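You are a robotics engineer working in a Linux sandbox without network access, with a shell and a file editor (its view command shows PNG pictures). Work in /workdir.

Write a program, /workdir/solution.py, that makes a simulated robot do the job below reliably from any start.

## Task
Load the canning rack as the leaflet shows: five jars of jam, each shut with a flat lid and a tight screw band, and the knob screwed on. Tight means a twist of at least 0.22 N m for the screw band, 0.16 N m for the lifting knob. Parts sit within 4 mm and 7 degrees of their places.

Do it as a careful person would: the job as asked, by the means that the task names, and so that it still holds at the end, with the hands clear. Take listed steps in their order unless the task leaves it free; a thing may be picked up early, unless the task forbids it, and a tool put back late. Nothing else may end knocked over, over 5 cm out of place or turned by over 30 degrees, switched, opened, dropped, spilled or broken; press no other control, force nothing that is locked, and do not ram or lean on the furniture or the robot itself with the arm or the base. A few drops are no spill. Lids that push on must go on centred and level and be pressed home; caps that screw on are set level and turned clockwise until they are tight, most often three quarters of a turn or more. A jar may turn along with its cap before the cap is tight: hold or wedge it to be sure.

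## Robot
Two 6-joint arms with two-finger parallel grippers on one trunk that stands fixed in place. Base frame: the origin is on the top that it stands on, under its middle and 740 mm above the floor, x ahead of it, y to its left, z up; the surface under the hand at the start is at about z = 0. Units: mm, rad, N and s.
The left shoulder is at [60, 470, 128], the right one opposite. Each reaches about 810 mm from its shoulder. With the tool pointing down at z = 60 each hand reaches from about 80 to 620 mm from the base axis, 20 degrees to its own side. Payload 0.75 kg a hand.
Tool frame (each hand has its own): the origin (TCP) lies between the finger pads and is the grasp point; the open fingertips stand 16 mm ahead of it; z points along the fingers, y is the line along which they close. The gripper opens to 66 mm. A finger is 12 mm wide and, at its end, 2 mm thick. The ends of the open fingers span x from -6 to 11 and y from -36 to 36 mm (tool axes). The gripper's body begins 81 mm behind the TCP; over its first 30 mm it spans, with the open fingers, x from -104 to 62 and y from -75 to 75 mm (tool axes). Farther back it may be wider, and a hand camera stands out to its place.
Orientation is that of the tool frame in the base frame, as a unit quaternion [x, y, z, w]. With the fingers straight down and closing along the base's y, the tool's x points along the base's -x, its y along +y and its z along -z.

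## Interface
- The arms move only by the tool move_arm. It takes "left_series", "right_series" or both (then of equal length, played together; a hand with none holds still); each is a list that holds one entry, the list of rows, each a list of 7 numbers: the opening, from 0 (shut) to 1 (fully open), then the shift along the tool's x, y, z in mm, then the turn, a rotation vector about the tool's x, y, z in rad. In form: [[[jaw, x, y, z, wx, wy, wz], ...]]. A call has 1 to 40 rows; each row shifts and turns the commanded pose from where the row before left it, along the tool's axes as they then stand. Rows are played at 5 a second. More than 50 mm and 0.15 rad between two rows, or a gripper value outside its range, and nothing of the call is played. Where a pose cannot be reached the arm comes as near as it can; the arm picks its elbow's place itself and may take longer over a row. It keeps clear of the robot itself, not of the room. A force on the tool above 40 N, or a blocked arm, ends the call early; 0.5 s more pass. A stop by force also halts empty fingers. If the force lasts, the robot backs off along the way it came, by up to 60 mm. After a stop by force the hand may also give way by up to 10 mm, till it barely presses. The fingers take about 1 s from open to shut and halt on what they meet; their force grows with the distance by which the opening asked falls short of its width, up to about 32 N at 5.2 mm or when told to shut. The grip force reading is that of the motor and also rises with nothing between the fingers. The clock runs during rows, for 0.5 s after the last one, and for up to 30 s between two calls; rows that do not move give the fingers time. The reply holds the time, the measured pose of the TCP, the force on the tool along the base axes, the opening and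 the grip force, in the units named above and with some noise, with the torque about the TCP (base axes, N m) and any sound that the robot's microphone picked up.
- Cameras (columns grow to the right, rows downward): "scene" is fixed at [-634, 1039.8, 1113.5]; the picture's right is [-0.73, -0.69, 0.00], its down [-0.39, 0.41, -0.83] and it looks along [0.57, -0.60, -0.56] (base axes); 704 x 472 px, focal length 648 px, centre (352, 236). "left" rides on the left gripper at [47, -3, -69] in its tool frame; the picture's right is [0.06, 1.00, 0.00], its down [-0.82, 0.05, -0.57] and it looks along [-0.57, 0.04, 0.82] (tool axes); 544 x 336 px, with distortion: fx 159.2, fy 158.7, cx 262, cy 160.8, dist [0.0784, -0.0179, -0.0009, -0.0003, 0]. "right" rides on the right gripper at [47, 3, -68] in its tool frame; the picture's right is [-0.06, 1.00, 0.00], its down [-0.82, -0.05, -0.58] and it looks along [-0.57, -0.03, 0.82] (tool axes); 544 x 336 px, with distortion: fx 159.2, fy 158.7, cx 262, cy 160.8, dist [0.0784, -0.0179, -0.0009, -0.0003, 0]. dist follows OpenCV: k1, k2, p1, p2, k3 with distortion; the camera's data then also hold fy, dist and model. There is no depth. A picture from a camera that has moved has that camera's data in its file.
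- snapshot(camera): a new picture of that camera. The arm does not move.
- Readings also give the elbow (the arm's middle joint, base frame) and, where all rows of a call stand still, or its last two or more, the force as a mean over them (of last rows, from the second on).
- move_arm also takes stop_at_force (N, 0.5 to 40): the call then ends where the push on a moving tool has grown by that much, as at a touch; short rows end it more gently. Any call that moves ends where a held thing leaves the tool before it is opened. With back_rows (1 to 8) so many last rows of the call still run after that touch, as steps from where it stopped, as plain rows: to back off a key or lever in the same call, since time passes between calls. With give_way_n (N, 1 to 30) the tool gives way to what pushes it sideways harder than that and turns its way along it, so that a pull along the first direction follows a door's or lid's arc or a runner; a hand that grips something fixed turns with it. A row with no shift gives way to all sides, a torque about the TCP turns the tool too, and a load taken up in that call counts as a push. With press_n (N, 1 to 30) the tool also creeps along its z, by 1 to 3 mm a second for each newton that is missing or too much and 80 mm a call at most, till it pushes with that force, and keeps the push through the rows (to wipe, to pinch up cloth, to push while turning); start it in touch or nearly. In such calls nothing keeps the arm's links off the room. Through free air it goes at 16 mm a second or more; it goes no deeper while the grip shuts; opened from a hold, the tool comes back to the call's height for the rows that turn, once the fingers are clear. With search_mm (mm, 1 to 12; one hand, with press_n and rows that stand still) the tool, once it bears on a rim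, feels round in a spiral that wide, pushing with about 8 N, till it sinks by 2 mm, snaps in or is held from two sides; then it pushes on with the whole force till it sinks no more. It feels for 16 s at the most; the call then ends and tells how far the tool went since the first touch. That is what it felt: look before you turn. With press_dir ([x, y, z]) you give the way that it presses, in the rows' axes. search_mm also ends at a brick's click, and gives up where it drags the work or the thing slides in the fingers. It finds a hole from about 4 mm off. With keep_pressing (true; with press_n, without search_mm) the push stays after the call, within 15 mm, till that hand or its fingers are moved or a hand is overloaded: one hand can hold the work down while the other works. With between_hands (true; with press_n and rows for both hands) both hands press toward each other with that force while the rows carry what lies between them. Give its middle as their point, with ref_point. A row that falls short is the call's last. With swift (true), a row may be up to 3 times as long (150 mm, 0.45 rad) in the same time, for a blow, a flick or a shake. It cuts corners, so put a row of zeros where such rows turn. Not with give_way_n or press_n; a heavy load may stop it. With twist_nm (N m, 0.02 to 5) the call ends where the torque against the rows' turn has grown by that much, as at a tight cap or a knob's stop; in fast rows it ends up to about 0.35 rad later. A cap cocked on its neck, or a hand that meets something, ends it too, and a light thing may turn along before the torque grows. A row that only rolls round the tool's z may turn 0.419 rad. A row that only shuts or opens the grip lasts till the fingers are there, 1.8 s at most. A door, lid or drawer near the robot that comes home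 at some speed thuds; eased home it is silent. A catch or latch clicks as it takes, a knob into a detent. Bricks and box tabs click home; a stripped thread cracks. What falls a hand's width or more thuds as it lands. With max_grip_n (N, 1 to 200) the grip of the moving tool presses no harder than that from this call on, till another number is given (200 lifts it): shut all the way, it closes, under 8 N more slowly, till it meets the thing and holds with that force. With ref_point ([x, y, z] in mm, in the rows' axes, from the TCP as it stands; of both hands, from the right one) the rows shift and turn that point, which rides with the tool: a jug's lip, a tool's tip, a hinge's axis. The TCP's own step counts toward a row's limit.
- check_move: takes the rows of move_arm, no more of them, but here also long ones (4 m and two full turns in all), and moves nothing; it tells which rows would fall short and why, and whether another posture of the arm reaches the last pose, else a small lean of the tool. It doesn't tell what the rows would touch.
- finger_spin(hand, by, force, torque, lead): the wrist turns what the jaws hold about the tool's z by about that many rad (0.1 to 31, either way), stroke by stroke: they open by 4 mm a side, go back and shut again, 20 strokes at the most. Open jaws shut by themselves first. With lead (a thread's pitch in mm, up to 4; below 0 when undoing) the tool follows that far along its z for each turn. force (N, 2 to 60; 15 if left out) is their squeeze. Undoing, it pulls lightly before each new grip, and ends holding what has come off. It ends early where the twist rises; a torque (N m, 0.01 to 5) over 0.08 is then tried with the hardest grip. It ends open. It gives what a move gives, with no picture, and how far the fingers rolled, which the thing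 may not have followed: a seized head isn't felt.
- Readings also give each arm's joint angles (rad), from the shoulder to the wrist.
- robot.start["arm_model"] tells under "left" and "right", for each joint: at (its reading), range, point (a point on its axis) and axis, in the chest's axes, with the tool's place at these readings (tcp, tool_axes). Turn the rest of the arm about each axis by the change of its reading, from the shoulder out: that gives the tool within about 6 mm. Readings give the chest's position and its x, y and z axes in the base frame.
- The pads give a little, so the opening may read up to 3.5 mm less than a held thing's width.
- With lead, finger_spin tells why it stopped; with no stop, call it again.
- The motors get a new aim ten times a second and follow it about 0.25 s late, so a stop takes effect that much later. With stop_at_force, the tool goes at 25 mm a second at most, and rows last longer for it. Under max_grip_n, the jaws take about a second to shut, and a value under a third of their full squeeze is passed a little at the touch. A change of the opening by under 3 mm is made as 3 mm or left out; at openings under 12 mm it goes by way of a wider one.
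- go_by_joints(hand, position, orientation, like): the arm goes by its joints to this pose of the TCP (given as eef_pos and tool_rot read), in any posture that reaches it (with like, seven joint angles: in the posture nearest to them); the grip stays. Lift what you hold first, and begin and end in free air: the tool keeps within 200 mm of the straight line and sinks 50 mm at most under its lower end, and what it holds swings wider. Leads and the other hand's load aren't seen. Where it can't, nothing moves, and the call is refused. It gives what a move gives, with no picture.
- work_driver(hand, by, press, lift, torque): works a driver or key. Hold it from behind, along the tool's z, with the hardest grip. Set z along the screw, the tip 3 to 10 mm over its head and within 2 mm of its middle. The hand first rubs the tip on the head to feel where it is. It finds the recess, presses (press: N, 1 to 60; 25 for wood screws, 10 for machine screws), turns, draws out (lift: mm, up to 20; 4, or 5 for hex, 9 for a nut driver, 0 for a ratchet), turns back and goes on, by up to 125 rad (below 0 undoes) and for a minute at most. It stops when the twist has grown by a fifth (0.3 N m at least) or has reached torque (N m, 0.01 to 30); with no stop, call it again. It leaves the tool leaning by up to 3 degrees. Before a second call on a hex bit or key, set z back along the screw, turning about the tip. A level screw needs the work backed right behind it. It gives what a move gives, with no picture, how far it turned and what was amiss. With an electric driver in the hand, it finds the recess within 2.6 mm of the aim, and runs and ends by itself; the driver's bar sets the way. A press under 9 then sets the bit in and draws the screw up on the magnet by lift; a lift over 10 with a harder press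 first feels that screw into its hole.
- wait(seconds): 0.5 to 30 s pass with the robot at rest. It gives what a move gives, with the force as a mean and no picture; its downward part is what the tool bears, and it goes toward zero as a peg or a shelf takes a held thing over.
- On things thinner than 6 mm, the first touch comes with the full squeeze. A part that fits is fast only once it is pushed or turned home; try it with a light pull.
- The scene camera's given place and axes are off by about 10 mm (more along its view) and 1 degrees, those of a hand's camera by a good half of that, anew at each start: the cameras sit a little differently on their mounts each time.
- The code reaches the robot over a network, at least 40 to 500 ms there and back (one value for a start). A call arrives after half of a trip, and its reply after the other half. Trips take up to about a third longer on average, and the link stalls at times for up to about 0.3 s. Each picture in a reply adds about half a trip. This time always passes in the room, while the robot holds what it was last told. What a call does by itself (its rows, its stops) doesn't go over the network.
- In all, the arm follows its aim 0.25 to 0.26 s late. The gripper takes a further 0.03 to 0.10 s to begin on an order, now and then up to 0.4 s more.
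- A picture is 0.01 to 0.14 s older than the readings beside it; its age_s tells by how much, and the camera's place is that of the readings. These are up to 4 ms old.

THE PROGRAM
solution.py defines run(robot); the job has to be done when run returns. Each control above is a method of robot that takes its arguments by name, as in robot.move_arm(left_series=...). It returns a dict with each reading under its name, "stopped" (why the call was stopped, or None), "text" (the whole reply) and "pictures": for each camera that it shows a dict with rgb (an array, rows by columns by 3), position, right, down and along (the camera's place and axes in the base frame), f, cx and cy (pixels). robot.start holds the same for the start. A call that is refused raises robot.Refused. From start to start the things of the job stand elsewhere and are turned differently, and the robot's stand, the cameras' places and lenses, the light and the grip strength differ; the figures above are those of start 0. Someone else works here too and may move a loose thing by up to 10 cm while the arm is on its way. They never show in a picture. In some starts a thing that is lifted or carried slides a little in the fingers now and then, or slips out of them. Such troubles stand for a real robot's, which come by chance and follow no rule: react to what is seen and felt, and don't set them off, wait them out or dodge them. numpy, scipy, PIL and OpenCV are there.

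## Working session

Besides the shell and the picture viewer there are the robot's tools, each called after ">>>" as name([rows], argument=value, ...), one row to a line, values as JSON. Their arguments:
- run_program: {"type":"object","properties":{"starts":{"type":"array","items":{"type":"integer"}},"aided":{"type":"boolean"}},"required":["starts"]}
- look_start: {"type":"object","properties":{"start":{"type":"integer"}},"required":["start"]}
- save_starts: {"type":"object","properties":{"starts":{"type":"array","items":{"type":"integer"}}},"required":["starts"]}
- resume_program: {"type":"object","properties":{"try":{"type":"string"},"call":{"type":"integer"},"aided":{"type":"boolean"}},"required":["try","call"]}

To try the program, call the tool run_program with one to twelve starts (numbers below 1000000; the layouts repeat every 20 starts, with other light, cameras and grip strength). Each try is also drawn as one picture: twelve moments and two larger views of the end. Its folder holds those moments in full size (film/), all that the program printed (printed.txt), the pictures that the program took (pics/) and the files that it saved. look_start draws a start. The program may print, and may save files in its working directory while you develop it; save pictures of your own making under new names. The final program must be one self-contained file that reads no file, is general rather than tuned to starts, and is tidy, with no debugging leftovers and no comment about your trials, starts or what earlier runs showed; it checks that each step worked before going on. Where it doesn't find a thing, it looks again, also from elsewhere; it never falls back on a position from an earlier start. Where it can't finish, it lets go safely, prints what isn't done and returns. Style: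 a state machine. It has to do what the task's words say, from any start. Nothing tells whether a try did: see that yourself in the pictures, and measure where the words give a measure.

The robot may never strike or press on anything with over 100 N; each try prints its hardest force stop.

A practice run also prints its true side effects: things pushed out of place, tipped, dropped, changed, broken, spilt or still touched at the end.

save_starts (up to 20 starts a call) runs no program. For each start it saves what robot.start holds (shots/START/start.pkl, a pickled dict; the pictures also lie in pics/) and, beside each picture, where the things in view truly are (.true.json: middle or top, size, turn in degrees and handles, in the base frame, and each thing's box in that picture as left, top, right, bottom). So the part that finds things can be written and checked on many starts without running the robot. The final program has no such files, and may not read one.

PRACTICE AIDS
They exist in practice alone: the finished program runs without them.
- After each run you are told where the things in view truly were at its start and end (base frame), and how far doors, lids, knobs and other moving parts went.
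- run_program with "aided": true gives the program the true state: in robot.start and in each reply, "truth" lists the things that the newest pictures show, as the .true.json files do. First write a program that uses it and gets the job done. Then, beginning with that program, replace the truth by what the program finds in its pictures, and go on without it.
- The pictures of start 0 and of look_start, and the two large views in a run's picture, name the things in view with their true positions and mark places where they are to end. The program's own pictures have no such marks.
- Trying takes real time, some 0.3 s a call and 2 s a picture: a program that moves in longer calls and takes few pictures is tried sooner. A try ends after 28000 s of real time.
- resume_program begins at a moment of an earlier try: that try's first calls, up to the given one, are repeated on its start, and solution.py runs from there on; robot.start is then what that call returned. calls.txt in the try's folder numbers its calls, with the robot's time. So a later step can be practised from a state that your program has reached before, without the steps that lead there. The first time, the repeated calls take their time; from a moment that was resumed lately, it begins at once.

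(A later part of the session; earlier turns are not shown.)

```bash
cd /workdir; cat dev/p6_job.py | head -520
```

```text
# ---------------------------------------------------------------- the job

SLOT_RADIUS, RING_TOP, POST_TOP, POST_WIDTH = 70.0, 31.0, 100.0, 11.0
THREAD_LEAD, BAND_TRAVEL, KNOB_TRAVEL = 4.0, 5.0, 7.5
BAND_TWIST, KNOB_TWIST = 0.52, 0.3  # N m as read, well over what the job asks, since the readings hold friction
TIP = np.array([2.6, 0.0, 16.0])
CLEAR = 145.0
MOST_TRIES = 8
EMPTY, JARRED, LIDDED, STARTED, SEATED, TIGHT = range(6)

# Its arm; how far below its top the fingertips go; the grip in N; how far its top rests above the rim
# (or the post's tip) that takes it; the length of the fit; and how far past its rest the hand aims.
Handling = namedtuple("Handling", "side depth grip rest entry beyond")
HANDLING = {JAR: Handling("right", 30.0, 200, 0.0, 25.0, 2.0), LID: Handling("left", 4.5, 12, 2.5, 3.0, -1.5),
            BAND: Handling("left", 11.0, 200, 9.5, 9.0, 1.5), KNOB: Handling("right", 15.0, 200, 23.5, 3.0, 2.0)}
STRETCH = {"left": ((70, 20), (640, 580)), "right": ((40, -540), (640, -60))}
OUTLOOKS = {"left": [(230, 150, 0), (370, 170, 0), (370, 330, 0), (230, 330, 0), (380, 450, 0), (240, 240, -1.5), (300, 400, 1.4)],
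            "right": [(180, -250, 0), (340, -280, 0), (420, -330, 0), (260, -400, 0), (330, -180, 0), (200, -280, 1.8), (340, -380, -1.2)]}
PARK = {"left": (290, 370, 215), "right": (290, -370, 215)}
WORK_SPOT, FRONT_RING = np.array([208.0, -36.0]), -0.41
NUDGES = [(0, 0), (0, 0), (1.5, 0), (-1.5, 0), (0, 1.5), (0, -1.5)]


def holding_jar(jar, way):
    """The tool's pose that pinches a jar's body, coming in low from the side that way points to."""
    return reaching(hand_axes(way + np.pi, np.pi / 2 - 0.42), [2.6, 0, 11], [*jar[:2, 3], 44])


def turning_band(jar, way):
    """The tool's pose that pinches a jar's band, leaning away from the hand that holds the jar."""
    return reaching(hand_axes(way + 0.08, 0.47), [2.6, 0, 13], [*jar[:2, 3], 69])


class Slot:
    """A wire ring of the rack, or its post: how far it is loaded, and where each arm has seen its rim."""

    def __init__(self, place):
        self.place, self.stage, self.rims = place, EMPTY, {}


class Job:
    """The state machine: each state is a method that returns the next one."""

    def __init__(self, robot):
        self.hands = {side: Hand(robot, side) for side in ("left", "right")}
        self.left, self.right = self.hands.values()
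        self.slots = [Slot(SLOT_RADIUS * level(np.pi / 2 + i * 2 * np.pi / 5) + JAR.top * UP) for i in range(5)]
        self.post = Slot(POST_TOP * UP)
        self.loose = {kind: [] for kind in HANDLING}
        self.taken = {kind: [] for kind in HANDLING}
        self.mishaps = []
        self.rack = self.kind = self.slot = self.thing = None
        self.resume = self.fit_cameras
        self.tries = Counter()

    @property
    def troubles(self):
        return Trouble, self.left.robot.Refused, np.linalg.LinAlgError

    # ---- where things are

    @property
    def hand(self):
        return self.hands[HANDLING[self.kind].side]

    @property
    def seat(self):
        """The pose that the thing of the present step is to have."""
        return raised(self.rim(self.slot, self.hand), HANDLING[self.kind].rest)

    def other(self, hand):
        return self.left if hand is self.right else self.right

    def rim(self, slot, hand):
        """The pose of the rim of the slot's jar, or of the post's tip, as this hand knows it."""
        return slot.rims.get(hand.side, slot.rims.get("right", frame(origin=apply(self.rack, slot.place))))

    def note(self, kind, view):
        """Updates the list of loose things of a kind from a view."""
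        found = [f for f in find_things(kind, view, *STRETCH[HANDLING[kind].side]) if apart(f[0], self.rack) > PLATE_RADIUS]
        for pose, quality in found:
            quality -= np.linalg.norm(view.eye - pose[:3, 3]) / 1500
            near = [t for t in self.loose[kind] if apart(t[0], pose) < 0.8 * kind.width]
            if all(quality > q for _, q in near):
                self.forget(kind, pose)
                self.loose[kind].append((pose, quality))
        return [pose for pose, _ in found]

    def forget(self, kind, pose):
        self.loose[kind] = [t for t in self.loose[kind] if apart(t[0], pose) >= 0.8 * kind.width]

    def see_rack(self, view):
        """The rack's pose in a view, or None."""
        rack, count = track_rack(view, self.rack, (4, 4, 1.5, 0.006, 0.006, 0.03))
        spots = len(dark_spots(view, (-65, -65), (65, 65), rack))
        print('    rack', count, spots, difference(rack, self.rack))  #dbg
        if count >= max(15, 0.6 * spots):
            return rack
        return search_rack(view, self.rack[:2, 3] - 110, self.rack[:2, 3] + 110)

    def follow_rack(self, view, exact):
        """Takes over where a view shows the rack: exactly, or only if it was moved. Tells whether it shows."""
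        rack = self.see_rack(view)
        if rack is None:
            return False
        rack = frame(rot(UP * heading_of(rack[:3, 0])), rack[:3, 3] * [1, 1, 0])
        moved = max(np.linalg.norm(apply(rack, s.place) - apply(self.rack, s.place)) for s in self.slots) > 6
        if moved:
            print('    RACK MOVED', difference(rack, self.rack))  #dbg
            for slot in self.slots:
                slot.rims = {side: rack @ inv(self.rack) @ rim for side, rim in slot.rims.items()}
        if moved or exact:
            self.rack = rack
        return True

    def neighbours_show(self, hand, view):
        """Tells whether a view shows one of the other jars where it is known to be."""
        for slot in self.slots:
            if slot is not self.slot and slot.stage > EMPTY:
                kind = (JAR, LID, BAND)[min(slot.stage, STARTED) - 1]
                top = raised(self.rim(slot, hand), HANDLING[kind].rest - BAND_TRAVEL * (slot.stage > STARTED))
                seen, quality = fit_thing(kind, [view], top, [1.5, 1.5, 1, 0.01, 0.01])
                if quality > 0.6 and apart(seen, top) < 3.5:
                    return True
        return False

    # ---- how the hands get there

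    def clearance(self, pose, width, own):
        """How far the gripper at this pose keeps from all but the thing at own."""
        posts = [(0, 0, 52, 70), (0, 0, 40, 900), (*self.rack[:2, 3], PLATE_RADIUS + 3, PLATE_TOP)]
        posts += [(*hand.shoulder[:2], 100, 195) for hand in self.hands.values()]
        others = [(self.rim(self.post, self.right), 6, 0) if self.post.stage == EMPTY else (self.rim(self.post, self.right), 16, 22)]
        others += [(self.rim(s, self.right), 33, RING_TOP - JAR.top) for s in self.slots]
        others += [(self.rim(s, self.right), 29, 9.5 if s.stage == STARTED else 4.5) for s in self.slots if s.stage > EMPTY]
        others += [(p, kind.width / 2, 2) for kind, things in self.loose.items() for p, _ in things]
        others += [(p, 16, -3) for p in self.taken[LID]]  # the stands of the lids
        posts += [(*p[:2, 3], radius, p[2, 3] + more) for p, radius, more in others if apart(p, own) > 25]
        points, posts = apply(pose, gripper_points(width)), np.array(posts)
        gaps = np.maximum(np.linalg.norm(points[:, None, :2] - posts[:, :2], axis=2) - posts[:, 2], points[:, 2:] - posts[:, 3])
        behind = max(own[0, 3] + 45, 405) + 0.4 * points[:, 2] - points[:, 0]  # the leaflet leans behind the things
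        body = points[(points - pose[:3, 3]) @ pose[:3, 2] < -50]
        return min(gaps.min(), behind.min(), body[:, 2].min() - MAT_TOP)

    def best_heading(self, hand, pose_at, own, least=60.0):
        """The heading near the arm's own bearing at which the tool's pose is best reached and clear, or None; and its cost."""
        bearing, best = hand.bearing(own[:3, 3]), None
        for turn in sorted(np.arange(-3.0, 3.01, 0.2), key=abs):
            if 3 * abs(turn) >= least:
                break
            pose = pose_at(bearing + turn)
            cost = 3 * abs(turn) + 0.5 * max(0.0, np.linalg.norm(hand.wrist(raised(pose, 25))) - 562)
            cost += 10 * sum(apart(pose, p) < 15 and np.linalg.norm(difference(pose, p)[3:]) < 0.25 for p in self.mishaps)
            if cost < least and hand.posture(pose) is not None and hand.posture(raised(pose, 25)) is not None:
                gap = self.clearance(pose, FULL_OPENING, own)
                cost += 2 * max(0.0, 12 - gap)
                if gap > 0 and cost < least:
                    best, least = bearing + turn, cost
        return best, least

    def best_lean(self, hand, kind, *tops):
        """The lean with which the hand best takes or sets a thing at all these poses, and its heading at the first."""
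        best, least = None, 100.0
        for lean in (0.0,) if kind is KNOB else sorted(np.arange(-0.56, 0.57, 0.08).round(2), key=abs):
            cost, headings = 15 * abs(lean), []
            for top in tops:
                heading, more = self.best_heading(hand, lambda a: self.grasp(kind, top, a, lean), top, least - cost)
                cost, headings = cost + more, headings + [heading]
            if None not in headings:
                best, least = (lean, headings[0]), cost
        if best is None:
            raise Trouble(f"the {hand.side} arm can't reach the {kind.name} at {np.round(tops[0][:3, 3])}")
        return best

    def free_sweep(self, hand, own, longest):
        """The first heading and the angle of the longest clockwise stroke that the upright hand can make there."""
        headings = hand.bearing(own[:3, 3]) + np.arange(2.8, -2.81, -0.2)
        poses = [frame(hand_axes(a), own[:3, 3]) for a in headings]
        free = [hand.posture(pose) is not None and self.clearance(pose, FULL_OPENING, own) > 5 for pose in poses]
        strokes = [(i, n) for n in range(round(longest / 0.2), 4, -1) for i in sorted(range(len(free) - n), key=lambda i: abs(i + n / 2 - 14))
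                   if all(free[i:i + n + 1])]
        if not strokes:
            raise Trouble(f"the {hand.side} hand has no room to turn at {np.round(own[:2, 3])}")
        return headings[strokes[0][0]], 0.2 * strokes[0][1]

    def best_hands(self, jar):
        """The hand that holds a jar and the side that it comes from, with the most room for both hands."""
        outward, options = heading_of(jar[:3, 3] - self.rack[:3, 3]), []
        for holder, sign in ((self.left, 1), (self.right, -1)):
            for way in sign * np.arange(0.4, 2.7, 0.1):
                if abs(wrap(way - outward)) > 1.0:
                    continue
                hold, turn, turner = holding_jar(jar, way), turning_band(jar, way), self.other(holder)
                back = shifted(hold, 25 * level(way))
                postures = [holder.posture(pose, -1) for pose in (hold, back, raised(back, 110))]
                if any(q is None or q[4] > -0.2 for q in postures) or any(turner.posture(raised(turn, up)) is None for up in (0, 65)):
                    continue
                gaps = [self.clearance(pose, FULL_OPENING, jar) for pose in (hold, back, turn)]
                options.append((np.minimum(gaps, 18).min() + 0.05 * np.minimum(gaps, 25).sum() - 3 * abs(abs(way) - 1.5), holder.side, way))
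        if not options or max(options)[0] < -1:
            raise Trouble("the hands have no room at a jar")
        print('    hands', max(options))  #dbg
        return self.hands[max(options)[1]], max(options)[2]

    @staticmethod
    def grasp(kind, thing, heading, lean):
        """The tool's pose that takes the thing."""
        axes = swing(UP, thing[:3, 2]) @ hand_axes(heading, lean)
        return reaching(axes, TIP * [0.3, 1, 1] if kind is KNOB else TIP, thing[:3, 3] - HANDLING[kind].depth * thing[:3, 2])

    @staticmethod
    def setting(hand, seat, heading):
        """The tool's pose that puts what it holds at the seat."""
        axes = hand_axes(heading)
        return reaching(swing(axes @ hand.held[:3, 2], seat[:3, 2]) @ axes, hand.held[:3, 3], seat[:3, 3])

    def park(self, hand):
        pose = frame(hand_axes(0), PARK[hand.side])
        if hand.q[4] < 0:
            hand.swing_to(hand.posture(pose))
        elif apart(hand.pose, pose) > 20:
            hand.fly(pose, CLEAR)

    def withdraw(self, hand):
        """Opens the hand and takes it out, back along its fingers and then up."""
        if hand.pose[2, 3] < CLEAR - 12:
            hand.let_go()
            if hand.q[4] < 0:
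                back = shifted(hand.pose, -25 * unit(hand.pose[:3, 2] * [1, 1, 0]))
                hand.move(back, raised(back, 155 - back[2, 3]))
            else:
                hand.move(shifted(hand.pose, -22 * hand.pose[:3, 2]), hand.above(hand.pose, CLEAR), step=[12, 30])

    def views_of(self, hand, top, lean, heading):
        """Views of a place in the rack: from where the hand is if that is above it, and then from several sides."""
        if apart(hand.pose, top) < 25 and hand.pose[2, 3] < top[2, 3] + 85:
            yield hand.look()
        for turn, height in ((0, 45), (0.5, 60), (-0.5, 60)):
            pose = hand.within_reach(frame(hand_axes(heading + turn, lean), top[:3, 3] + height * UP))
            if pose is not None and self.clearance(pose, FULL_OPENING, top) > 3:
                hand.fly(pose, CLEAR)
                yield hand.look()

    def look_at(self, hand, kind, top, lean, heading, spread):
        """Measures a thing in the rack from above; None if it doesn't show."""
        for view in self.views_of(hand, top, lean, heading):
            seen, quality = fit_thing(kind, [view], top, spread)
            print('    look', kind.name, seen[:3, 3].round(1), difference(seen, top)[:5], '%.2f %.2f' % (quality, face_share(kind, view, seen)))  #dbg
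            if quality > 0.6 and face_share(kind, view, seen) > 0.3:
                return seen
            self.follow_rack(view, False)
        return None

    def set_down(self, hand, seat, heading, entry, beyond):
        """Lowers what the hand holds toward the seat; gives the height that is left."""
        foot = apply(hand.held, -hand.kind.height * UP)
        left = hand.lower(self.setting(hand, seat, heading), foot, entry, beyond)
        if not hand.holds():
            raise Trouble(f"the {hand.kind.name} slipped out of the fingers")
        return left

    @staticmethod
    def thread_takes(hand, sweep):
        """Turns the knob onto the post and tries it with a light pull; if it comes off, the hand turns back."""
        was = hand.pose  #dbg
        hand.play(hand.bear(4) + hand.roll(sweep))
        low = hand.pose[2, 3]
        hand.play(hand.bear(-6) + hand.still(2))
        print('    thread', low - was[2, 3], hand.pose[:3, 3] - was[:3, 3], hand.twist, hand.width)  #dbg
        if not hand.holds():
            raise Trouble("the knob slipped out of the fingers")
        if hand.pose[2, 3] - low < 2.5:
            return True
        hand.play(hand.roll(-sweep))
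        return False

    # ---- states: getting ready

    def fit_cameras(self):
        """Finds where each camera sits on its hand."""
        for hand in (self.right, self.left):
            views = [hand.look()]
            for width in (40, 20, 55, 30):
                hand.set_jaw(width)
                views.append(hand.look())
                mount = find_mount(views[-3:], hand.nominal) if len(views) >= 3 else None
                if mount is not None:
                    break
            hand.set_jaw(FULL_OPENING)
            if mount is None:
                raise Trouble(f"the {hand.side} camera doesn't show its fingers")
            hand.mount = mount
        self.resume = self.fit_arms
        return self.resume

    def fit_arms(self):
        """Finds the errors of the joint readings, by looking at the rack from several sides with each hand."""
        sightings = []
        for hand in (self.left, self.right):
            self.park(self.other(hand))
            place, count = None, 0
            if sightings:
                place = (self.left.forward(sightings[-1][1])[0] @ sightings[-1][2])[:3, 3]
            for turn, back, height, lean in ((0, 130, 230, 0.15), (0.7, 70, 170, 0.3), (-0.7, 70, 170, 0.3), (0, 30, 200, 0.4),
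                                             (0, 150, 150, 0), (0.4, 110, 240, 0.2), (-0.4, 110, 240, 0.2), (0, 190, 260, 0.3)):
                aim = np.array([330.0, -40, 0]) if place is None else place
                heading = hand.bearing(aim) + turn
                pose = hand.within_reach(frame(hand_axes(heading, lean), aim * [1, 1, 0] - back * level(heading) + height * UP))
                if pose is None or np.hypot(*pose[:2, 3]) < 190 or count >= 5:
                    continue
                hand.fly(pose, CLEAR)
                view = hand.look()
                rack = search_rack(view, (120, -220), (540, 140))
                if rack is not None and track_rack(view, rack)[1] >= 70:
                    sightings.append((hand, hand.q.copy(), inv(view.tool) @ rack))
                    place, count = rack[:3, 3], count + 1
            if count < 3:
                raise Trouble(f"the {hand.side} hand doesn't see the rack")
        self.rack, worst = find_offsets([self.left, self.right], sightings)
        print("    offsets", np.degrees([self.left.offsets, self.right.offsets]).ravel(), worst, len(sightings), self.rack[:3, 3])  #dbg
        if worst > 3.5:
            self.left.offsets, self.right.offsets = np.zeros((2, 6))
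            raise Trouble("the sightings of the rack don't agree")
        self.resume = self.fetch_rack
        return self.resume

    def rack_spot(self, views):
        """The bare place on the table that lies nearest to where both arms work best."""
        bare = False
        for view in views:
            wood, seen, points = view.plan(view.colours["wood"], (40, -260), (540, 180), 0.0, 2.0)
            bare = bare | (seen & (wood > 0.5))
        bare |= np.linalg.norm(points[..., :2] - self.rack[:2, 3], axis=2) < PLATE_RADIUS + 6
        bare = ndimage.binary_closing(np.pad(bare, 2, "edge"), iterations=2)[2:-2, 2:-2]
        room = 2.0 * ndimage.distance_transform_edt(np.pad(bare, 1))[1:-1, 1:-1]
        off = np.linalg.norm((points[..., :2] - WORK_SPOT) * [1.5, 1], axis=2)
        cost = off + 1.5 * np.maximum(114 - room, 0) + 30 * np.maximum(PLATE_RADIUS + 4 - room, 0)
        best = np.unravel_index(np.argmin(cost), cost.shape)
        print("    spot", points[best], room[best])  #dbg
        if room[best] < PLATE_RADIUS or off[best] > 70:
            raise Trouble("there is no bare place for the rack")
        return points[best]

    def fetch_rack(self):
        """Carries the empty rack by its post to where both arms reach all of it."""
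        hand, views = self.right, []
        for x, y, heading in ((200, -40, 1.3), (200, -160, 0.9), (190, -100, 0)):
            hand.fly(frame(hand_axes(heading), (x, y, 250)), CLEAR)
            views.append(hand.look())
            self.note(JAR, views[-1])
        self.follow_rack(views[-1], True)
        spot = self.rack_spot(views)
        heading = hand.bearing(self.rack[:3, 3])

        def hold(lean):
            return reaching(hand_axes(heading, lean), TIP, apply(self.rack, 62 * UP))

        lean = next((v for v in (0, 0.1, 0.2, 0.3, 0.4) if hand.posture(raised(hold(v), 35)) is not None), 0.4)
        hand.jaw = 45 / FULL_OPENING
        hand.fly(hand.above(shifted(hold(lean), -25 * level(heading)), CLEAR), CLEAR)
        before = self.rack
        if not self.follow_rack(hand.look(), True) or apart(self.rack, before) > 15:
            raise Trouble("the rack isn't where it was")
        hand.move(raised(hold(lean), 25), hold(lean), step=20)
        hand.settle_at(hold(lean), within=1.2)
        hand.grip(POST_WIDTH)
        taken = hand.pose
        turn = min((wrap(FRONT_RING - heading_of(self.rack[:3, :3] @ s.place)) for s in self.slots), key=abs)
        goal = nudged(self.rack, np.r_[spot - self.rack[:3, 3], 0, 0, turn])
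        put = goal @ inv(self.rack) @ taken
        hand.settle_at(raised(taken, 22), within=4)
        hand.move(raised(put, 22), step=15)
        hand.settle_at(raised(put, 10), within=2)
        hand.move(raised(put, -1), step=4, free=False)
        print('    down', difference(hand.pose, put), turn)  #dbg
        self.rack = hand.pose @ inv(taken) @ self.rack
        self.withdraw(hand)
        hand.move(shifted(hand.pose, -40 * level(heading) + 25 * UP))
        if not self.follow_rack(hand.look(), True) or np.linalg.norm(difference(self.rack, goal) * [1, 1, 0, 0, 0, 100]) > 12:
            raise Trouble("the rack isn't where it was to go")
        self.resume = self.plan
        return self.resume

    # ---- states: loading

    def plan(self):
        """Picks the next step, in the leaflet's order."""
        self.resume = self.plan
        stage = min(slot.stage for slot in self.slots)
        if stage == TIGHT:
            self.kind, self.slot = KNOB, self.post
            if self.post.stage > EMPTY:
                return self.finish if self.post.stage == TIGHT else self.screw_knob
        else:
            self.kind = (JAR, LID, BAND)[min(stage, LIDDED)]
            shoulder = self.hand.shoulder
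            self.slot = max((s for s in self.slots if s.stage == stage), key=lambda s: np.linalg.norm(apply(self.rack, s.place) - shoulder))
            if stage >= STARTED:
                return self.run_down if stage == STARTED else self.tighten
        self.park(self.other(self.hand))
        if self.kind is LID and "left" not in self.slot.rims:
            return self.sight_rims
        return self.find

    def sight_rims(self):
        """Measures the rims of the open jars with the hand that will shut them."""
        hand = self.left
        for slot in self.slots:
            if "left" not in slot.rims:
                guess = self.rim(slot, hand)
                seen = self.look_at(hand, JAR, guess, *self.best_lean(hand, LID, guess), [2.5, 2.5, 1.5, 0.01, 0.01])
                if seen is None:
                    raise Trouble("a jar's rim doesn't show")
                slot.rims["left"] = upright(seen)
        return self.plan

    def find(self):
        """Finds a loose thing of the kind and looks at it from above."""
        kind, hand = self.kind, self.hand
        hand.jaw = 1.0
        outlooks = list(OUTLOOKS[hand.side])
        for _ in range(25):
            if not self.loose[kind]:
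                if not outlooks:
                    break
                x, y, heading = outlooks.pop(0)
                hand.fly(frame(hand_axes(heading), (x, y, 230)), CLEAR)
                view = hand.look()
                for other in HANDLING:
                    if HANDLING[other].side == hand.side:
                        self.note(other, view)
                continue
            guess = max(self.loose[kind], key=lambda t: (t[1] >= 1, min(t[1], 0.7) - apart(t[0], self.rack) / 3000))[0]
            self.forget(kind, guess)
            try:
                lean, heading = self.best_lean(hand, kind, guess, self.seat)
            except Trouble:
                continue
            print('    guess', guess[:3, 3], guess[:3, 2], lean, heading)  #dbg
            for turn in (0, 0.8):
                hand.fly(hand.above(frame(hand_axes(heading + turn, lean), guess[:3, 3]), max(CLEAR, guess[2, 3] + 95)), CLEAR)
                near = [pose for pose in self.note(kind, hand.look()) if apart(pose, guess) < 25]
                if near:
                    self.thing = near[0]
                    return self.examine_knob if kind is KNOB else self.pick
        raise Trouble(f"no loose {kind.name} is to be seen within reach")

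    def examine_knob(self):
        """Looks at the knob from several sides to tell which way up it rests."""
        hand, middle, views = self.right, self.thing[:3, 3] - 7 * UP, []
        self.forget(KNOB, self.thing)
        for turn in (-1.1, 1.1, 0):
            heading = hand.bearing(middle) + turn
            pose = hand.within_reach(frame(hand_axes(heading), middle - 30 * abs(turn) * level(heading) + 55 * UP))
            if pose is not None and self.clearance(pose, FULL_OPENING, self.thing) > 3:
                hand.travel(pose)
                views.append(hand.look())
        self.thing, quality = fit_knob(views, middle)
        print('    knob', self.thing[:3, 3], self.thing[:3, 2], '%.2f' % quality, len(views))  #dbg
        if quality < 0.65:
            raise Trouble("the knob isn't where it was seen")
        return self.pick if self.thing[2, 2] > 0.85 else self.stand_up

    def knob_grasps(self, knob, leans):
        """The tool's poses that take a fallen knob by its head, leaning toward its stem: (room, pose), the roomiest first."""
        hand, head, grasps = self.right, apply(knob, -7 * UP), []
        way = heading_of(knob[:3, 2]) if knob[2, 2] > -0.85 else hand.bearing(head) + np.pi / 2
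        for lean, side in product(leans, (1, -1)):
            pose = reaching(hand_axes(way + np.pi * (side > 0), side * lean), [2.6, 0, 10], head)
            postures = [hand.posture(p) for p in (pose, shifted(pose, -35 * pose[:3, 2]))]
            if all(q is not None and q[4] > 0.3 for q in postures):
                grasps.append((self.clearance(pose, FULL_OPENING, knob), pose))
        return sorted((g for g in grasps if g[0] > 0), key=lambda g: -g[0])

    def stand_up(self):
        """Turns a fallen knob a quarter turn up, on the jars' mat; where the hand has no room to lean, it lays it there first."""
        hand, knob = self.right, self.thing
        spot = np.r_[np.mean([pose[:2, 3] for pose in self.taken[JAR]], 0), MAT_TOP]
        tilt = angle(knob[:3, 2], UP)
        for leans, goal in (((0.72, 0.8, 0.9), 0 if tilt < 2.2 else LYING), ((0,), tilt)):
            seats = [resting_knob(spot, goal, way) for way in np.arange(0, 6, 0.5)]
            seat = max(seats, key=lambda s: sum(room for room, _ in self.knob_grasps(s, (0.8, 0.9))))
            for _, pose in self.knob_grasps(knob, leans):
                hand.held = inv(pose) @ knob
                heading = self.best_heading(hand, lambda a: self.setting(hand, seat, a), seat)[0]
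                if heading is not None:
                    print('    stand', goal, pose[:3, 2], seat[:3, 2], spot, heading)  #dbg
                    return self.turn_knob(pose, seat, heading)
        raise Trouble("the fallen knob can't be reached")

    def turn_knob(self, pose, seat, heading):
        hand, knob = self.right, self.thing
        back = shifted(pose, -35 * pose[:3, 2])
        hand.fly(back, CLEAR)
        hand.settle_at(pose, within=1.5, step=10)
        hand.take(KNOB, knob, HANDLING[KNOB].grip)
        hand.fly(raised(self.setting(hand, seat, heading), 25), CLEAR)
        self.set_down(hand, seat, heading, 4, 2)
        self.withdraw(hand)
        self.loose[KNOB] = [(frame(origin=[*seat[:2, 3], KNOB.top]), 1.0)]
        return self.find

    def pick(self):
        """Measures the thing from close by, takes it and lifts it."""
        kind, hand, how = self.kind, self.hand, HANDLING[self.kind]
        self.forget(kind, self.thing)
        lean, heading = self.best_lean(hand, kind, self.thing, self.seat)
        for _ in range(3):
            guess = self.thing
            hand.move(hand.above(shifted(self.grasp(kind, guess, heading, lean), (how.depth + 28) * guess[:3, 2] * [1, 1, 0]), guess[2, 3] + 44))
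            view = hand.look()
            self.thing, quality = fit_thing(kind, [view], guess, [2.5, 2.5, 2.5, 0.07, 0.07])
            print('    near', self.thing[:3, 3].round(1), self.thing[:3, 2], '%.2f %.2f' % (quality, face_share(kind, view, self.thing)), lean)  #dbg
            if quality < 0.6 or face_share(kind, view, self.thing) < 0.3:
                self.note(kind, view)
                raise Trouble(f"the {kind.name} isn't where it was seen")
            if angle(self.thing[:3, 2], UP) < 0.085:
                self.thing = upright(self.thing)
            if apart(self.thing, guess) < 4 and angle(self.thing[:3, 2], guess[:3, 2]) < 0.08:
```

```bash
cd /workdir; sed -n 520,760p dev/p6_job.py
```

```text
            if apart(self.thing, guess) < 4 and angle(self.thing[:3, 2], guess[:3, 2]) < 0.08:
                break
        pose, axis = self.grasp(kind, self.thing, heading, lean), self.thing[:3, 2]
        if how.depth > 15:
            hand.move(shifted(pose, (how.depth + 8) * axis), settle=0)
        hand.line_up(pose, TIP, 2.0, axis)
        hand.inch(TIP, apply(pose, TIP))
        print('    at', apply(hand.pose, TIP) - apply(pose, TIP), difference(hand.pose, pose)[3:])  #dbg
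        hand.take(kind, self.thing, how.grip)
        if apart(self.thing, self.rack) > PLATE_RADIUS:
            self.taken[kind].append(self.thing)
        hand.move(shifted(pose, 15 * axis), hand.above(pose, pose[2, 3] + 50), step=[10, 25])
        hand.check_hold(hand.look())
        return self.place

    def place(self):
        """Carries the thing to its place and sets it in."""
        kind, hand, slot, how = self.kind, self.hand, self.slot, HANDLING[self.kind]
        for _ in range(3):
            seat = self.seat
            heading = self.best_heading(hand, lambda a: self.setting(hand, seat, a), seat)[0]
            if heading is None:
                raise Trouble(f"the {kind.name}'s place can't be reached")
            if kind is KNOB:
                heading, sweep = self.free_sweep(hand, seat, 5.2)
            hand.fly(hand.above(self.setting(hand, seat, heading), hand.carry_height), hand.carry_height)
            self.resume = self.plan if kind is KNOB else self.inspect
            view = hand.look()
            hand.check_hold(view)
            if not self.follow_rack(view, hand is self.right) and not self.neighbours_show(hand, view):
                raise Trouble("the rack doesn't show")
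            if apart(self.seat, seat) < 8:
                break
        for nudge in NUDGES:
            left = self.set_down(hand, shifted(self.seat, [*nudge, 0]), heading, how.entry, how.beyond)
            if kind is KNOB and left < 4.0 and self.thread_takes(hand, sweep):
                slot.stage = STARTED
                self.withdraw(hand)
                return self.plan
            if kind is not KNOB and left < 4.0 - how.beyond:
                self.withdraw(hand)
                return self.inspect
            hand.move(raised(hand.pose, how.entry + 18 - left), step=10)
            hand.check_hold(hand.look())
        raise Trouble(f"the {kind.name} doesn't go into its place")

    def inspect(self):
        """Checks that the thing sits in its place; one that sits badly is taken again."""
        kind, hand, slot, seat = self.kind, self.hand, self.slot, self.seat
        self.resume = self.inspect
        for view in self.views_of(hand, seat, *self.best_lean(hand, kind, seat)):
            seen, quality = fit_thing(kind, [view], seat, [2.5, 2.5, 0.5, 0.01, 0.01] if kind is LID else [2.5, 2.5, 2.5, 0.05, 0.05])
            face = face_share(kind, view, seen)
            print('    placed', seen[:3, 3].round(1), difference(seen, seat)[:5], '%.2f %.2f' % (quality, face), 'jam %.3f' % share_of(view, "jam", seat, [14, 17, 19, 21]))  #dbg
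            if kind is LID:
                sits = face > 0.7 and (quality < 0.7 or apart(seen, seat) < 3.5) and share_of(view, "jam", seat, [14, 17, 19, 21]) < 0.02
            else:
                sits = face > 0.3 and quality > 0.6 and np.linalg.norm(difference(seen, seat) * [1, 1, 1, 40, 40, 0]) < 5.0
            if sits:
                if kind is JAR:
                    slot.rims["right"] = frame(origin=[*seen[:2, 3], JAR.top])
                slot.stage += 1
                return self.plan
            self.thing, quality = fit_thing(kind, [view], seat, [6, 6, 4, 0.15, 0.15])
            print('    badly', self.thing[:3, 3].round(1), difference(self.thing, seat)[:5], '%.2f %.2f' % (quality, face_share(kind, view, self.thing)))  #dbg
            if quality > 0.7 and face_share(kind, view, self.thing) > 0.5 and np.linalg.norm(difference(self.thing, seat) * [1, 1, 1, 40, 40, 0]) > 4.5:
                return self.pick
        return self.plan

    # ---- states: screwing

    def run_down(self):
        """Turns a band down its thread until the jar turns along."""
        hand, slot = self.right, self.slot
        self.park(self.left)
        guess = raised(self.rim(slot, hand), HANDLING[BAND].rest)
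        heading, sweep = self.free_sweep(hand, guess, 3.4)
        top = self.look_at(hand, BAND, guess, 0, heading, [2.5, 2.5, 2.5, 0.03, 0.03])
        if top is None:
            raise Trouble("a band doesn't show")
        print('    sweep', heading - hand.bearing(top[:3, 3]), sweep)  #dbg
        strokes = int(np.ceil(9.4 / sweep))
        for stroke in range(strokes):
            sunk = min(BAND_TRAVEL, stroke * sweep * THREAD_LEAD / (2 * np.pi))
            hand.settle_at(frame(hand_axes(heading), [*top[:2, 3], guess[2, 3] + 8 - sunk]), within=1.5, step=12)
            hand.grip(BAND.width)
            was = hand.pose  #dbg
            turned = hand.play(hand.bear(9) + hand.roll(sweep))
            print('    stroke', turned, hand.width, '%.2f' % hand.twist, hand.pose[:3, 3] - was[:3, 3])  #dbg
            hand.let_go()
            if not turned:
                raise Trouble("the hand was stopped while it turned a band")
            if stroke < strokes - 1:
                hand.play(hand.roll(-sweep))
        hand.move(raised(hand.pose, 36), step=15)
        seen, quality = fit_thing(BAND, [hand.look()], raised(top, -BAND_TRAVEL), [2.5, 2.5, 2.5, 0.03, 0.03])
        print('    after', seen[:3, 3].round(1), difference(seen, top)[:5], '%.2f' % quality)  #dbg
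        if quality > 0.6:
            change = (seen[:3, 3] - slot.rims.get("right", seen)[:3, 3]) * [1, 1, 0]
            slot.rims = {side: shifted(rim, change) for side, rim in slot.rims.items()}
        hand.rise(CLEAR)
        slot.stage = SEATED
        return self.plan

    def tighten(self):
        """One hand holds the jar while the other twists its band tight."""
        slot = self.slot
        holder, way = self.best_hands(self.rim(slot, self.right))
        turner = self.other(holder)
        self.park(turner)
        if holder.q[4] > 0:
            self.park(holder)
        hold = holding_jar(self.rim(slot, holder), way)
        back = shifted(hold, 25 * level(way))
        holder.jaw = turner.jaw = 1.0
        holder.swing_to(holder.posture(raised(back, 110), -1))
        holder.move(raised(back, 15))
        holder.settle_at(back, within=1.5)
        holder.look()  #dbg
        holder.move(hold, step=10)
        print('    holder', difference(holder.pose, hold))  #dbg
        holder.grip(JAR.width)
        holder.play(holder.bear(0))
        print('    holder', holder.width, difference(holder.pose, hold))  #dbg
        guess = raised(self.rim(slot, turner), HANDLING[BAND].rest - BAND_TRAVEL)
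        turner.fly(raised(turning_band(guess, way), 65), CLEAR)
        top, quality = fit_thing(BAND, [turner.look()], guess, [2.5, 2.5, 1.5, 0.02, 0.02])
        print('    band', difference(top, guess)[:5], '%.2f' % quality)  #dbg
        pose = turning_band(top if quality > 0.55 else guess, way)
        turner.move(raised(pose, 18))
        turner.settle_at(pose, within=1.5, step=8)
        turner.grip(BAND.width)
        slot.stage = TIGHT if turner.wring(BAND_TWIST, 0.025) else STARTED
        self.withdraw(turner)
        self.park(turner)
        self.withdraw(holder)
        if slot.stage != TIGHT:
            raise Trouble("a band didn't come tight")
        return self.plan

    def screw_knob(self):
        """Turns the knob down the post with a soft grip that slips before the thread can strip, then twists it tight."""
        hand, tight = self.right, False
        self.park(self.left)
        heading, sweep = self.free_sweep(hand, self.seat, 5.2)
        for view in self.views_of(hand, self.seat, 0, heading):
            view.hide(self.seat, KNOB.width / 2 + 2, KNOB.height)
            if self.follow_rack(view, True):
                break
        else:
            raise Trouble("the rack doesn't show")
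        pose = frame(hand_axes(heading), self.seat[:3, 3] - 5 * UP)
        hand.travel(raised(pose, 40))
        for _ in range(9):
            hand.settle_at(pose, within=1.5, step=12)
            hand.grip(KNOB.width, 16)
            was = hand.pose  #dbg
            start = hand.q[5]
            free = hand.play(hand.roll(sweep), twist_nm=0.13) and hand.twist < 0.13
            print('    stroke', free, hand.width, '%.2f' % hand.twist, hand.q[5], hand.pose[:3, 3] - was[:3, 3], hand.reply['stopped'])  #dbg
            if not free:
                hand.grip(KNOB.width)
                tight = hand.wring(KNOB_TWIST, 0.014)
            hand.let_go()
            if tight:
                break
            hand.play(hand.roll(hand.roll_sign * (start - hand.q[5])))
        hand.move(raised(hand.pose, 40), step=15)
        top, quality = fit_thing(KNOB, [hand.look()], raised(self.seat, -KNOB_TRAVEL / 2), [2.5, 2.5, 4, 0.03, 0.03])
        print('    knob', top[:3, 3], '%.2f' % quality, tight)  #dbg
        hand.rise(CLEAR + 20)
        if not tight or (quality > 0.6 and top[2, 3] > self.seat[2, 3] - KNOB_TRAVEL / 2):
            raise Trouble("the knob isn't down and tight")
        self.post.stage = TIGHT
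        return self.plan

    # ---- states: the end

    def finish(self):
        """Takes the hands clear."""
        for hand in sorted(self.hands.values(), key=lambda h: h.q[4] < 0):
            self.park(hand)
        print("Done: five jars are shut tight in the rack, and the knob is screwed on.")

    def recover(self):
        """Gets both hands free after a step that did not work; what they hold goes back where it came from."""
        for hand in sorted(self.hands.values(), key=lambda h: h.q[4] < 0):
            hand.play(hand.still(1))
            self.mishaps.append(hand.pose)
            if hand.kind is not None and apart(self.thing, self.rack) > PLATE_RADIUS:
                self.forget(hand.kind, self.thing)
                self.loose[hand.kind].append((self.thing, 1.0))
            if hand.holds():
                heading = self.best_heading(hand, lambda a: self.setting(hand, self.thing, a), self.thing)[0]
                if heading is None:
                    heading = hand.bearing(self.thing[:3, 3])
                hand.fly(hand.above(self.setting(hand, self.thing, heading), hand.carry_height), hand.carry_height)
                self.set_down(hand, self.thing, heading, 8, HANDLING[hand.kind].beyond)
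            self.withdraw(hand)
            hand.jaw, hand.kind = 1.0, None
            if hand.q[4] < 0:
                self.park(self.other(hand))
                self.park(hand)
        return self.resume

    def give_up(self):
        """Lets go, takes the hands clear and prints what isn't done."""
        for hand in sorted(self.hands.values(), key=lambda h: h.q[4] < 0):
            for step in (self.withdraw, Hand.let_go, self.park):
                try:
                    step(hand)
                except self.troubles as trouble:
                    print(f"give_up: {trouble}")
        for stage, what in ((JARRED, "jars aren't in the rack"), (LIDDED, "lids aren't on"), (STARTED, "bands aren't on"), (TIGHT, "bands aren't tight")):
            count = sum(slot.stage < stage for slot in self.slots)
            if count:
                print(f"Not done: {count} of the 5 {what}.")
        if self.post.stage < TIGHT:
            print("Not done: the knob isn't screwed tight.")

    def step(self, state):
        """Runs a state and gives the next. A state that keeps coming up with nothing gained ends the job."""
        progress = (state.__name__, self.resume.__name__ if self.slot is None else sum(s.stage for s in self.slots + [self.post]))
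        self.tries[progress] += 1
        if self.tries[progress] > MOST_TRIES:
            return self.give_up
        try:
            return state()
        except self.troubles as trouble:
            print(f"{state.__name__}: {trouble}")
            print('    TROUBLE')  #dbg
            return self.recover


def run(robot):
    job = Job(robot)
    state = job.fit_cameras
    while state is not None:
        state = job.step(state)
```

```bash
cd /workdir; cat dev/p1_base.py dev/p2_arm.py
```

```text
from collections import Counter, namedtuple
from copy import copy
from functools import cached_property
from itertools import product

import cv2
import numpy as np
from scipy import ndimage
from scipy.optimize import least_squares
from scipy.spatial import cKDTree
from scipy.spatial.transform import Rotation

# ---------------------------------------------------------------- geometry (mm, rad)

UP = np.array([0.0, 0.0, 1.0])


def unit(v):
    v = np.asarray(v, float)
    return v / (np.linalg.norm(v, axis=-1, keepdims=True) + 1e-12)


def rot(v):
    """The rotation matrix of a rotation vector."""
    return cv2.Rodrigues(np.asarray(v, float).reshape(3, 1))[0]


def rotvec(m):
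    return Rotation.from_matrix(m).as_rotvec()


def frame(rotation=None, origin=(0.0, 0.0, 0.0)):
    pose = np.eye(4)
    if rotation is not None:
        pose[:3, :3] = rotation
    pose[:3, 3] = origin
    return pose


def inv(pose):
    return frame(pose[:3, :3].T, -pose[:3, :3].T @ pose[:3, 3])


def apply(pose, points):
    return np.asarray(points, float) @ pose[:3, :3].T + pose[:3, 3]


def shifted(pose, by):
    return frame(pose[:3, :3], pose[:3, 3] + by)


def raised(pose, by):
    return shifted(pose, UP * by)


def nudged(pose, x):
    """The pose shifted by x[:3] and turned about its own origin by x[3:], in the outer axes."""
    return frame(rot(x[3:]) @ pose[:3, :3], pose[:3, 3] + x[:3])


def difference(pose, other):
    """The x for which nudged(other, x) is pose."""
    return np.r_[pose[:3, 3] - other[:3, 3], rotvec(pose[:3, :3] @ other[:3, :3].T)]


def swing(a, b):
    """The shortest rotation that takes direction a to direction b."""
    a, b = unit(a), unit(b)
    axis = np.cross(a, b)
    return rot(unit(axis) * np.arctan2(np.linalg.norm(axis), a @ b))


def angle(a, b):
    return float(np.arccos(np.clip(unit(a) @ unit(b), -1, 1)))


def apart(a, b):
    """The level distance between two poses."""
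    return float(np.linalg.norm(a[:2, 3] - b[:2, 3]))


def upright(pose):
    return frame(swing(pose[:3, 2], UP) @ pose[:3, :3], pose[:3, 3])


def wrap(a):
    return (a + np.pi) % (2 * np.pi) - np.pi


def heading_of(v):
    return float(np.arctan2(v[1], v[0]))


def level(a):
    """The level unit vector of a heading."""
    return np.array([np.cos(a), np.sin(a), 0.0])


def hand_axes(heading, lean=0.0):
    """Tool axes with the fingers down, the camera facing the heading and the fingers leant toward it."""
    return rot(UP * heading) @ rot([0, -lean, 0]) @ np.diag([-1.0, 1.0, -1.0])


def reaching(axes, point, place):
    """The tool's pose with these axes that has its own point at the place."""
    return frame(axes, place - axes @ point)


class Trouble(Exception):
    """A step did not work."""

# ---------------------------------------------------------------- the arms

JOINTS = [0, 1, 3, 4, 5, 6]
FULL_OPENING = 66.0
WEIGHTS = np.array([1, 1, 1, 200, 200, 200.0])
TRUST = np.array([0.004, 0.004, 0.004, 0.55, 0.55, 0.55])  # of the tool's readings, against those of the joints
STIFFNESS = np.array([43, 265, 227, 10.4, 37, 10.4])  # of the joints, N m per rad
FINE = [1, 3, 4]  # the shoulder, and the two joints that swing the fingers
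ELBOW_ROOM = 45.0  # how far out beside its shoulder an elbow may go; there may be a wall


class Arm:
    """One arm. Poses are true ones: the joint readings plus offsets that the pictures give."""

    def __init__(self, robot, side):
        self.robot, self.side = robot, side
        model = robot.start["arm_model"][side]
        chest = np.array(robot.start["chest position"])
        self.rest = np.array(model["at"])[JOINTS]
        self.limits = np.array(model["range"])[JOINTS]
        self.pivots = np.array(model["point"])[JOINTS] + chest
        self.axes = unit(np.array(model["axis"])[JOINTS])
        self.tool = frame(rot(rotvec(np.array(model["tool_axes"]).T)), np.array(model["tcp"]) + chest)
        self.shoulder = self.pivots[1]
        self.roll_sign = np.sign(self.axes[5] @ self.tool[:3, 2])
        self.offsets = np.zeros(6)
        self.jaw = 1.0
        self.read(robot.start)
        self.aim = self.q + self.lag(self.q).mean(0)

    # ---- kinematics

    def forward(self, q):
        """The tool's pose and Jacobian at these joint angles."""
        turn, shift = np.eye(3), np.zeros(3)
        axes, pivots = np.empty((6, 3)), np.empty((6, 3))
        for j in range(6):
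            axes[j], pivots[j] = turn @ self.axes[j], turn @ self.pivots[j] + shift
            turn = turn @ rot(self.axes[j] * (q[j] - self.rest[j]))
            shift = pivots[j] - turn @ self.pivots[j]
        pose = frame(turn, shift) @ self.tool
        return pose, np.vstack([np.cross(axes, pose[:3, 3] - pivots).T, axes.T])

    def solve(self, pose, q):
        """The joint angles near q that give the pose, or None."""
        q = np.array(q, float)
        for _ in range(30):
            now, jacobian = self.forward(q)
            error = difference(pose, now) * WEIGHTS
            if np.linalg.norm(error) < 0.01:
                return q
            jacobian = jacobian * WEIGHTS[:, None]
            step = np.linalg.solve(jacobian.T @ jacobian + 4 * np.eye(6), jacobian.T @ error)
            q += step * min(1.0, 0.4 / (np.abs(step).max() + 1e-9))
        return None

    def wrist(self, pose):
        """The wrist's place, from the shoulder."""
        return pose[:3, 3] - 200 * pose[:3, 2] - self.shoulder

    def elbow(self, q):
        """The elbow's place, from the shoulder."""
        return rot(self.axes[0] * (q[0] - self.rest[0])) @ rot(self.axes[1] * (q[1] - self.rest[1])) @ (self.pivots[2] - self.shoulder)

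    def allows(self, q, margin):
        return q is not None and bool((np.abs(q - self.offsets - self.limits.mean(1)) < np.ptp(self.limits, axis=1) / 2 - margin).all())

    def posture(self, pose, bend=1):
        """The elbow-up joint angles for a pose, with the wrist bent down (1) or up (-1); None if out of easy reach."""
        wrist = self.wrist(pose)
        if np.linalg.norm(wrist) > 590 or np.hypot(*wrist[:2]) < 135:
            return None
        q = self.rest * [0, 1, 1, 0, 1, 0]
        q[0] = self.axes[0, 2] * wrap(heading_of(wrist) - heading_of(self.wrist(self.forward(q)[0])))
        q = self.solve(frame(hand_axes(heading_of(wrist)), self.shoulder + wrist - 200 * UP), q)
        if q is None or (self.elbow(q)[0] < 0 and self.elbow(q)[1] * np.sign(self.shoulder[1]) > ELBOW_ROOM):
            return None
        hanging, jacobian = self.forward(q)
        forearm = jacobian[3:, 3]
        was, now = unit(np.cross(forearm, hanging[:3, 2])), bend * unit(np.cross(forearm, pose[:3, 2]))
        q[3] += np.arctan2(np.cross(was, now) @ forearm, was @ now)
        q[4] = bend * angle(forearm, pose[:3, 2])
        q[5] = wrap(q[5] + self.roll_sign * difference(pose, self.forward(q)[0])[3:] @ pose[:3, 2])
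        q = self.solve(pose, q)
        return q if self.allows(q, 0.08) else None

    def inched(self, q, point, place):
        """The joint angles that take a point of the tool to the place by the fine joints alone."""
        q = np.array(q)
        for _ in range(4):
            pose, jacobian = self.forward(q)
            slopes = jacobian[:3] + np.cross(jacobian[3:].T, pose[:3, :3] @ point).T
            q[FINE] += np.linalg.solve(slopes[:, FINE], place - apply(pose, point))
        return q

    def lag(self, q):
        """How far each joint's aim lies from the joint while it moves up (row 0) or down (row 1)."""
        far = np.hypot(*self.wrist(self.forward(q)[0])[:2]) - 238
        return 1e-3 * np.array([[2.3, -0.7 - 0.018 * far, -1.0, 3.3, 4.3, 2.5],
                                [-2.3, -14.0 - 0.081 * far, -16.0, -3.3, -3.5, -2.5]])

    # ---- readings

    def read(self, reply):
        self.reply = reply
        q = np.array(reply[self.side + "_joint angles"])[JOINTS]
        told = frame(Rotation.from_quat(reply[self.side + "_tool_rot"]).as_matrix(), reply[self.side + "_eef_pos"])
        pose, jacobian = self.forward(q)
        weighted = jacobian.T * TRUST ** 2
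        self.q = q + np.linalg.solve(weighted @ jacobian + np.eye(6), weighted @ difference(told, pose))
        self.width = float(reply[self.side + "_width"])
        self.twist = float(-told[:3, 2] @ reply[self.side + "_moment"])

    @property
    def pose(self):
        return self.forward(self.q + self.offsets)[0]

    # ---- rows

    def still(self, count):
        return [[self.jaw, 0, 0, 0, 0, 0, 0]] * count

    def steer(self, aim):
        """The rows that take the joints' aim there."""
        start, rows = self.forward(self.aim)[0], []
        gap = difference(self.forward(aim)[0], start)
        count = int(max(1, np.ceil(np.linalg.norm(gap[:3]) / 49), np.ceil(np.linalg.norm(gap[3:]) / 0.148)))
        for i in range(count):
            leg = inv(nudged(start, gap * i / count)) @ nudged(start, gap * (i + 1) / count)
            rows.append([self.jaw, *leg[:3, 3], *rotvec(leg[:3, :3])])
        self.aim = aim
        return rows

    def roll(self, by, step=0.4):
        """The rows that turn the last joint alone, clockwise for the hand."""
        count = int(max(1, np.ceil(abs(by) / step)))
        self.aim = self.aim + [0, 0, 0, 0, 0, self.roll_sign * by]
        return [[self.jaw, 0, 0, 0, 0, 0, by / count]] * count

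    def bear(self, weight):
        """The rows that make the tool, where it stands, press down with this force; 0 eases it."""
        yields = -self.forward(self.q + self.offsets)[1][2] * weight / 1000 / STIFFNESS
        up, down = self.lag(self.q)
        return self.steer(self.q + yields + (up + down) / 2 + np.clip(yields / 0.004, -1, 1) * (up - down) / 2)

    def play(self, rows, **options):
        """Plays the rows; tells whether the arm went all the way."""
        for first in range(0, len(rows), 40):
            series = [[[float(v) for v in row] for row in rows[first:first + 40]]]
            self.read(self.robot.move_arm(**{self.side + "_series": series}, **options))
            stopped = self.reply["stopped"] or "out of reach" in self.reply["text"]
            if stopped:
                break
        if stopped or np.abs(self.aim - self.q).max() > 0.13:
            up, down = self.q + self.lag(self.q)
            self.aim = np.clip(self.q, down, up)
            return False
        return True

    def set_jaw(self, width, **options):
        self.jaw = float(np.clip(width / FULL_OPENING, 0, 1))
        self.play(self.still(3), **options)

    # ---- moves

    def track(self, poses, step):
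        """Joint readings, one set a row, along straight lines through the poses."""
        q, here, track = self.q + self.offsets, self.pose, []
        for pose, stride in zip(poses, np.broadcast_to(step, len(poses))):
            gap = difference(pose, here)
            count = int(max(1, np.ceil(np.linalg.norm(gap[:3]) / stride), np.ceil(np.linalg.norm(gap[3:]) / 0.12)))
            for i in range(1, count + 1):
                q = self.solve(nudged(here, gap * i / count), q)
                if not self.allows(q, 0):
                    raise Trouble(f"the {self.side} arm can't reach {np.round(pose[:3, 3])}")
                track.append(q - self.offsets)
            here = pose
        return track

    def follow(self, track, free=True, settle=2):
        """Through these joint readings, aiming each joint ahead by its sag and friction.

        In free air, what the joints then lag by corrects the aim, and a move that ends early is trouble.
        """
        rows, start, q, way = [], self.q, self.q, np.zeros(6)
        for goal in track:
            moves = np.abs(goal - q) > 5e-4
            way, q = np.where(moves, np.sign(goal - q), way), np.where(moves, goal, q)
            up, down = q + self.lag(q)
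            rows += self.steer(np.where(way > 0, up, np.where(way < 0, down, np.clip(self.aim, down, up))))
        if not self.play(rows + self.still(settle)) and free:
            raise Trouble(f"the {self.side} arm stopped on its way: {self.reply['stopped'] or 'it fell short'}")
        if free and settle:
            up, down = self.q + self.lag(self.q)
            slid = (way != 0) & ((np.abs(self.q - start) > 8e-4) | ((q - self.q) * way > 0))
            self.aim = np.where(slid, self.aim + 0.85 * (np.where(way > 0, up, down) - self.aim), self.aim)

    def move(self, *poses, step=30.0, free=True, settle=2):
        """Along straight lines through the poses."""
        self.follow(self.track(poses, step), free, settle)

    def inch(self, point, place, free=True):
        """Takes a point of the tool a short way down to the place. No big joint turns round, so friction spoils little."""
        start = apply(self.pose, point)
        shares = np.linspace(0, 1, int(np.linalg.norm(place - start) / 5) + 2)[1:]
        self.follow([self.inched(self.q + self.offsets, point, start + t * (place - start)) - self.offsets for t in shares], free)

    def travel(self, pose, step=45.0):
        """To a far pose in free air, by an even change of the joints at an even height."""
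        goal = self.posture(pose)
        if goal is None:
            raise Trouble(f"the {self.side} arm can't reach {np.round(pose[:3, 3])}")
        start, low, high = self.q + self.offsets, self.pose[2, 3], pose[2, 3]
        way = [self.forward(start + (goal - start) * t)[0] for t in np.linspace(0, 1, 9)[1:]]
        for t, stop in zip(np.linspace(0, 1, 9)[1:], way):
            stop[2, 3] = low + (high - low) * t
        gaps = [difference(b, a) for a, b in zip([self.pose] + way, way)]
        size = max(max(np.linalg.norm(g[:3]) / step, np.linalg.norm(g[3:]) / 0.12) for g in gaps)
        self.move(*(way if size > 0.6 else way[1::2] if size > 0.25 else way[-1:]), step=step)

    def swing_to(self, q):
        """By the joints to another posture, in free air."""
        aim = q - self.offsets + self.lag(q).mean(0)
        pose = self.forward(aim)[0]
        self.read(self.robot.go_by_joints(hand=self.side, position=pose[:3, 3].tolist(), like=np.insert(aim, 2, 0).tolist(),
                                          orientation=Rotation.from_matrix(pose[:3, :3]).as_quat().tolist()))
        self.aim = aim
        if np.abs(aim - self.q).max() > 0.13:
            self.aim = self.q
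            raise Trouble(f"the {self.side} arm didn't get into its posture")

    def settle_at(self, pose, within=0.7, step=15.0):
        """Moves to the pose and takes out what is left of the error."""
        for _ in range(3):
            self.move(pose, step=step)
            if np.linalg.norm(difference(pose, self.pose) * [1, 1, 0.6, 60, 60, 30]) < within:
                break
```

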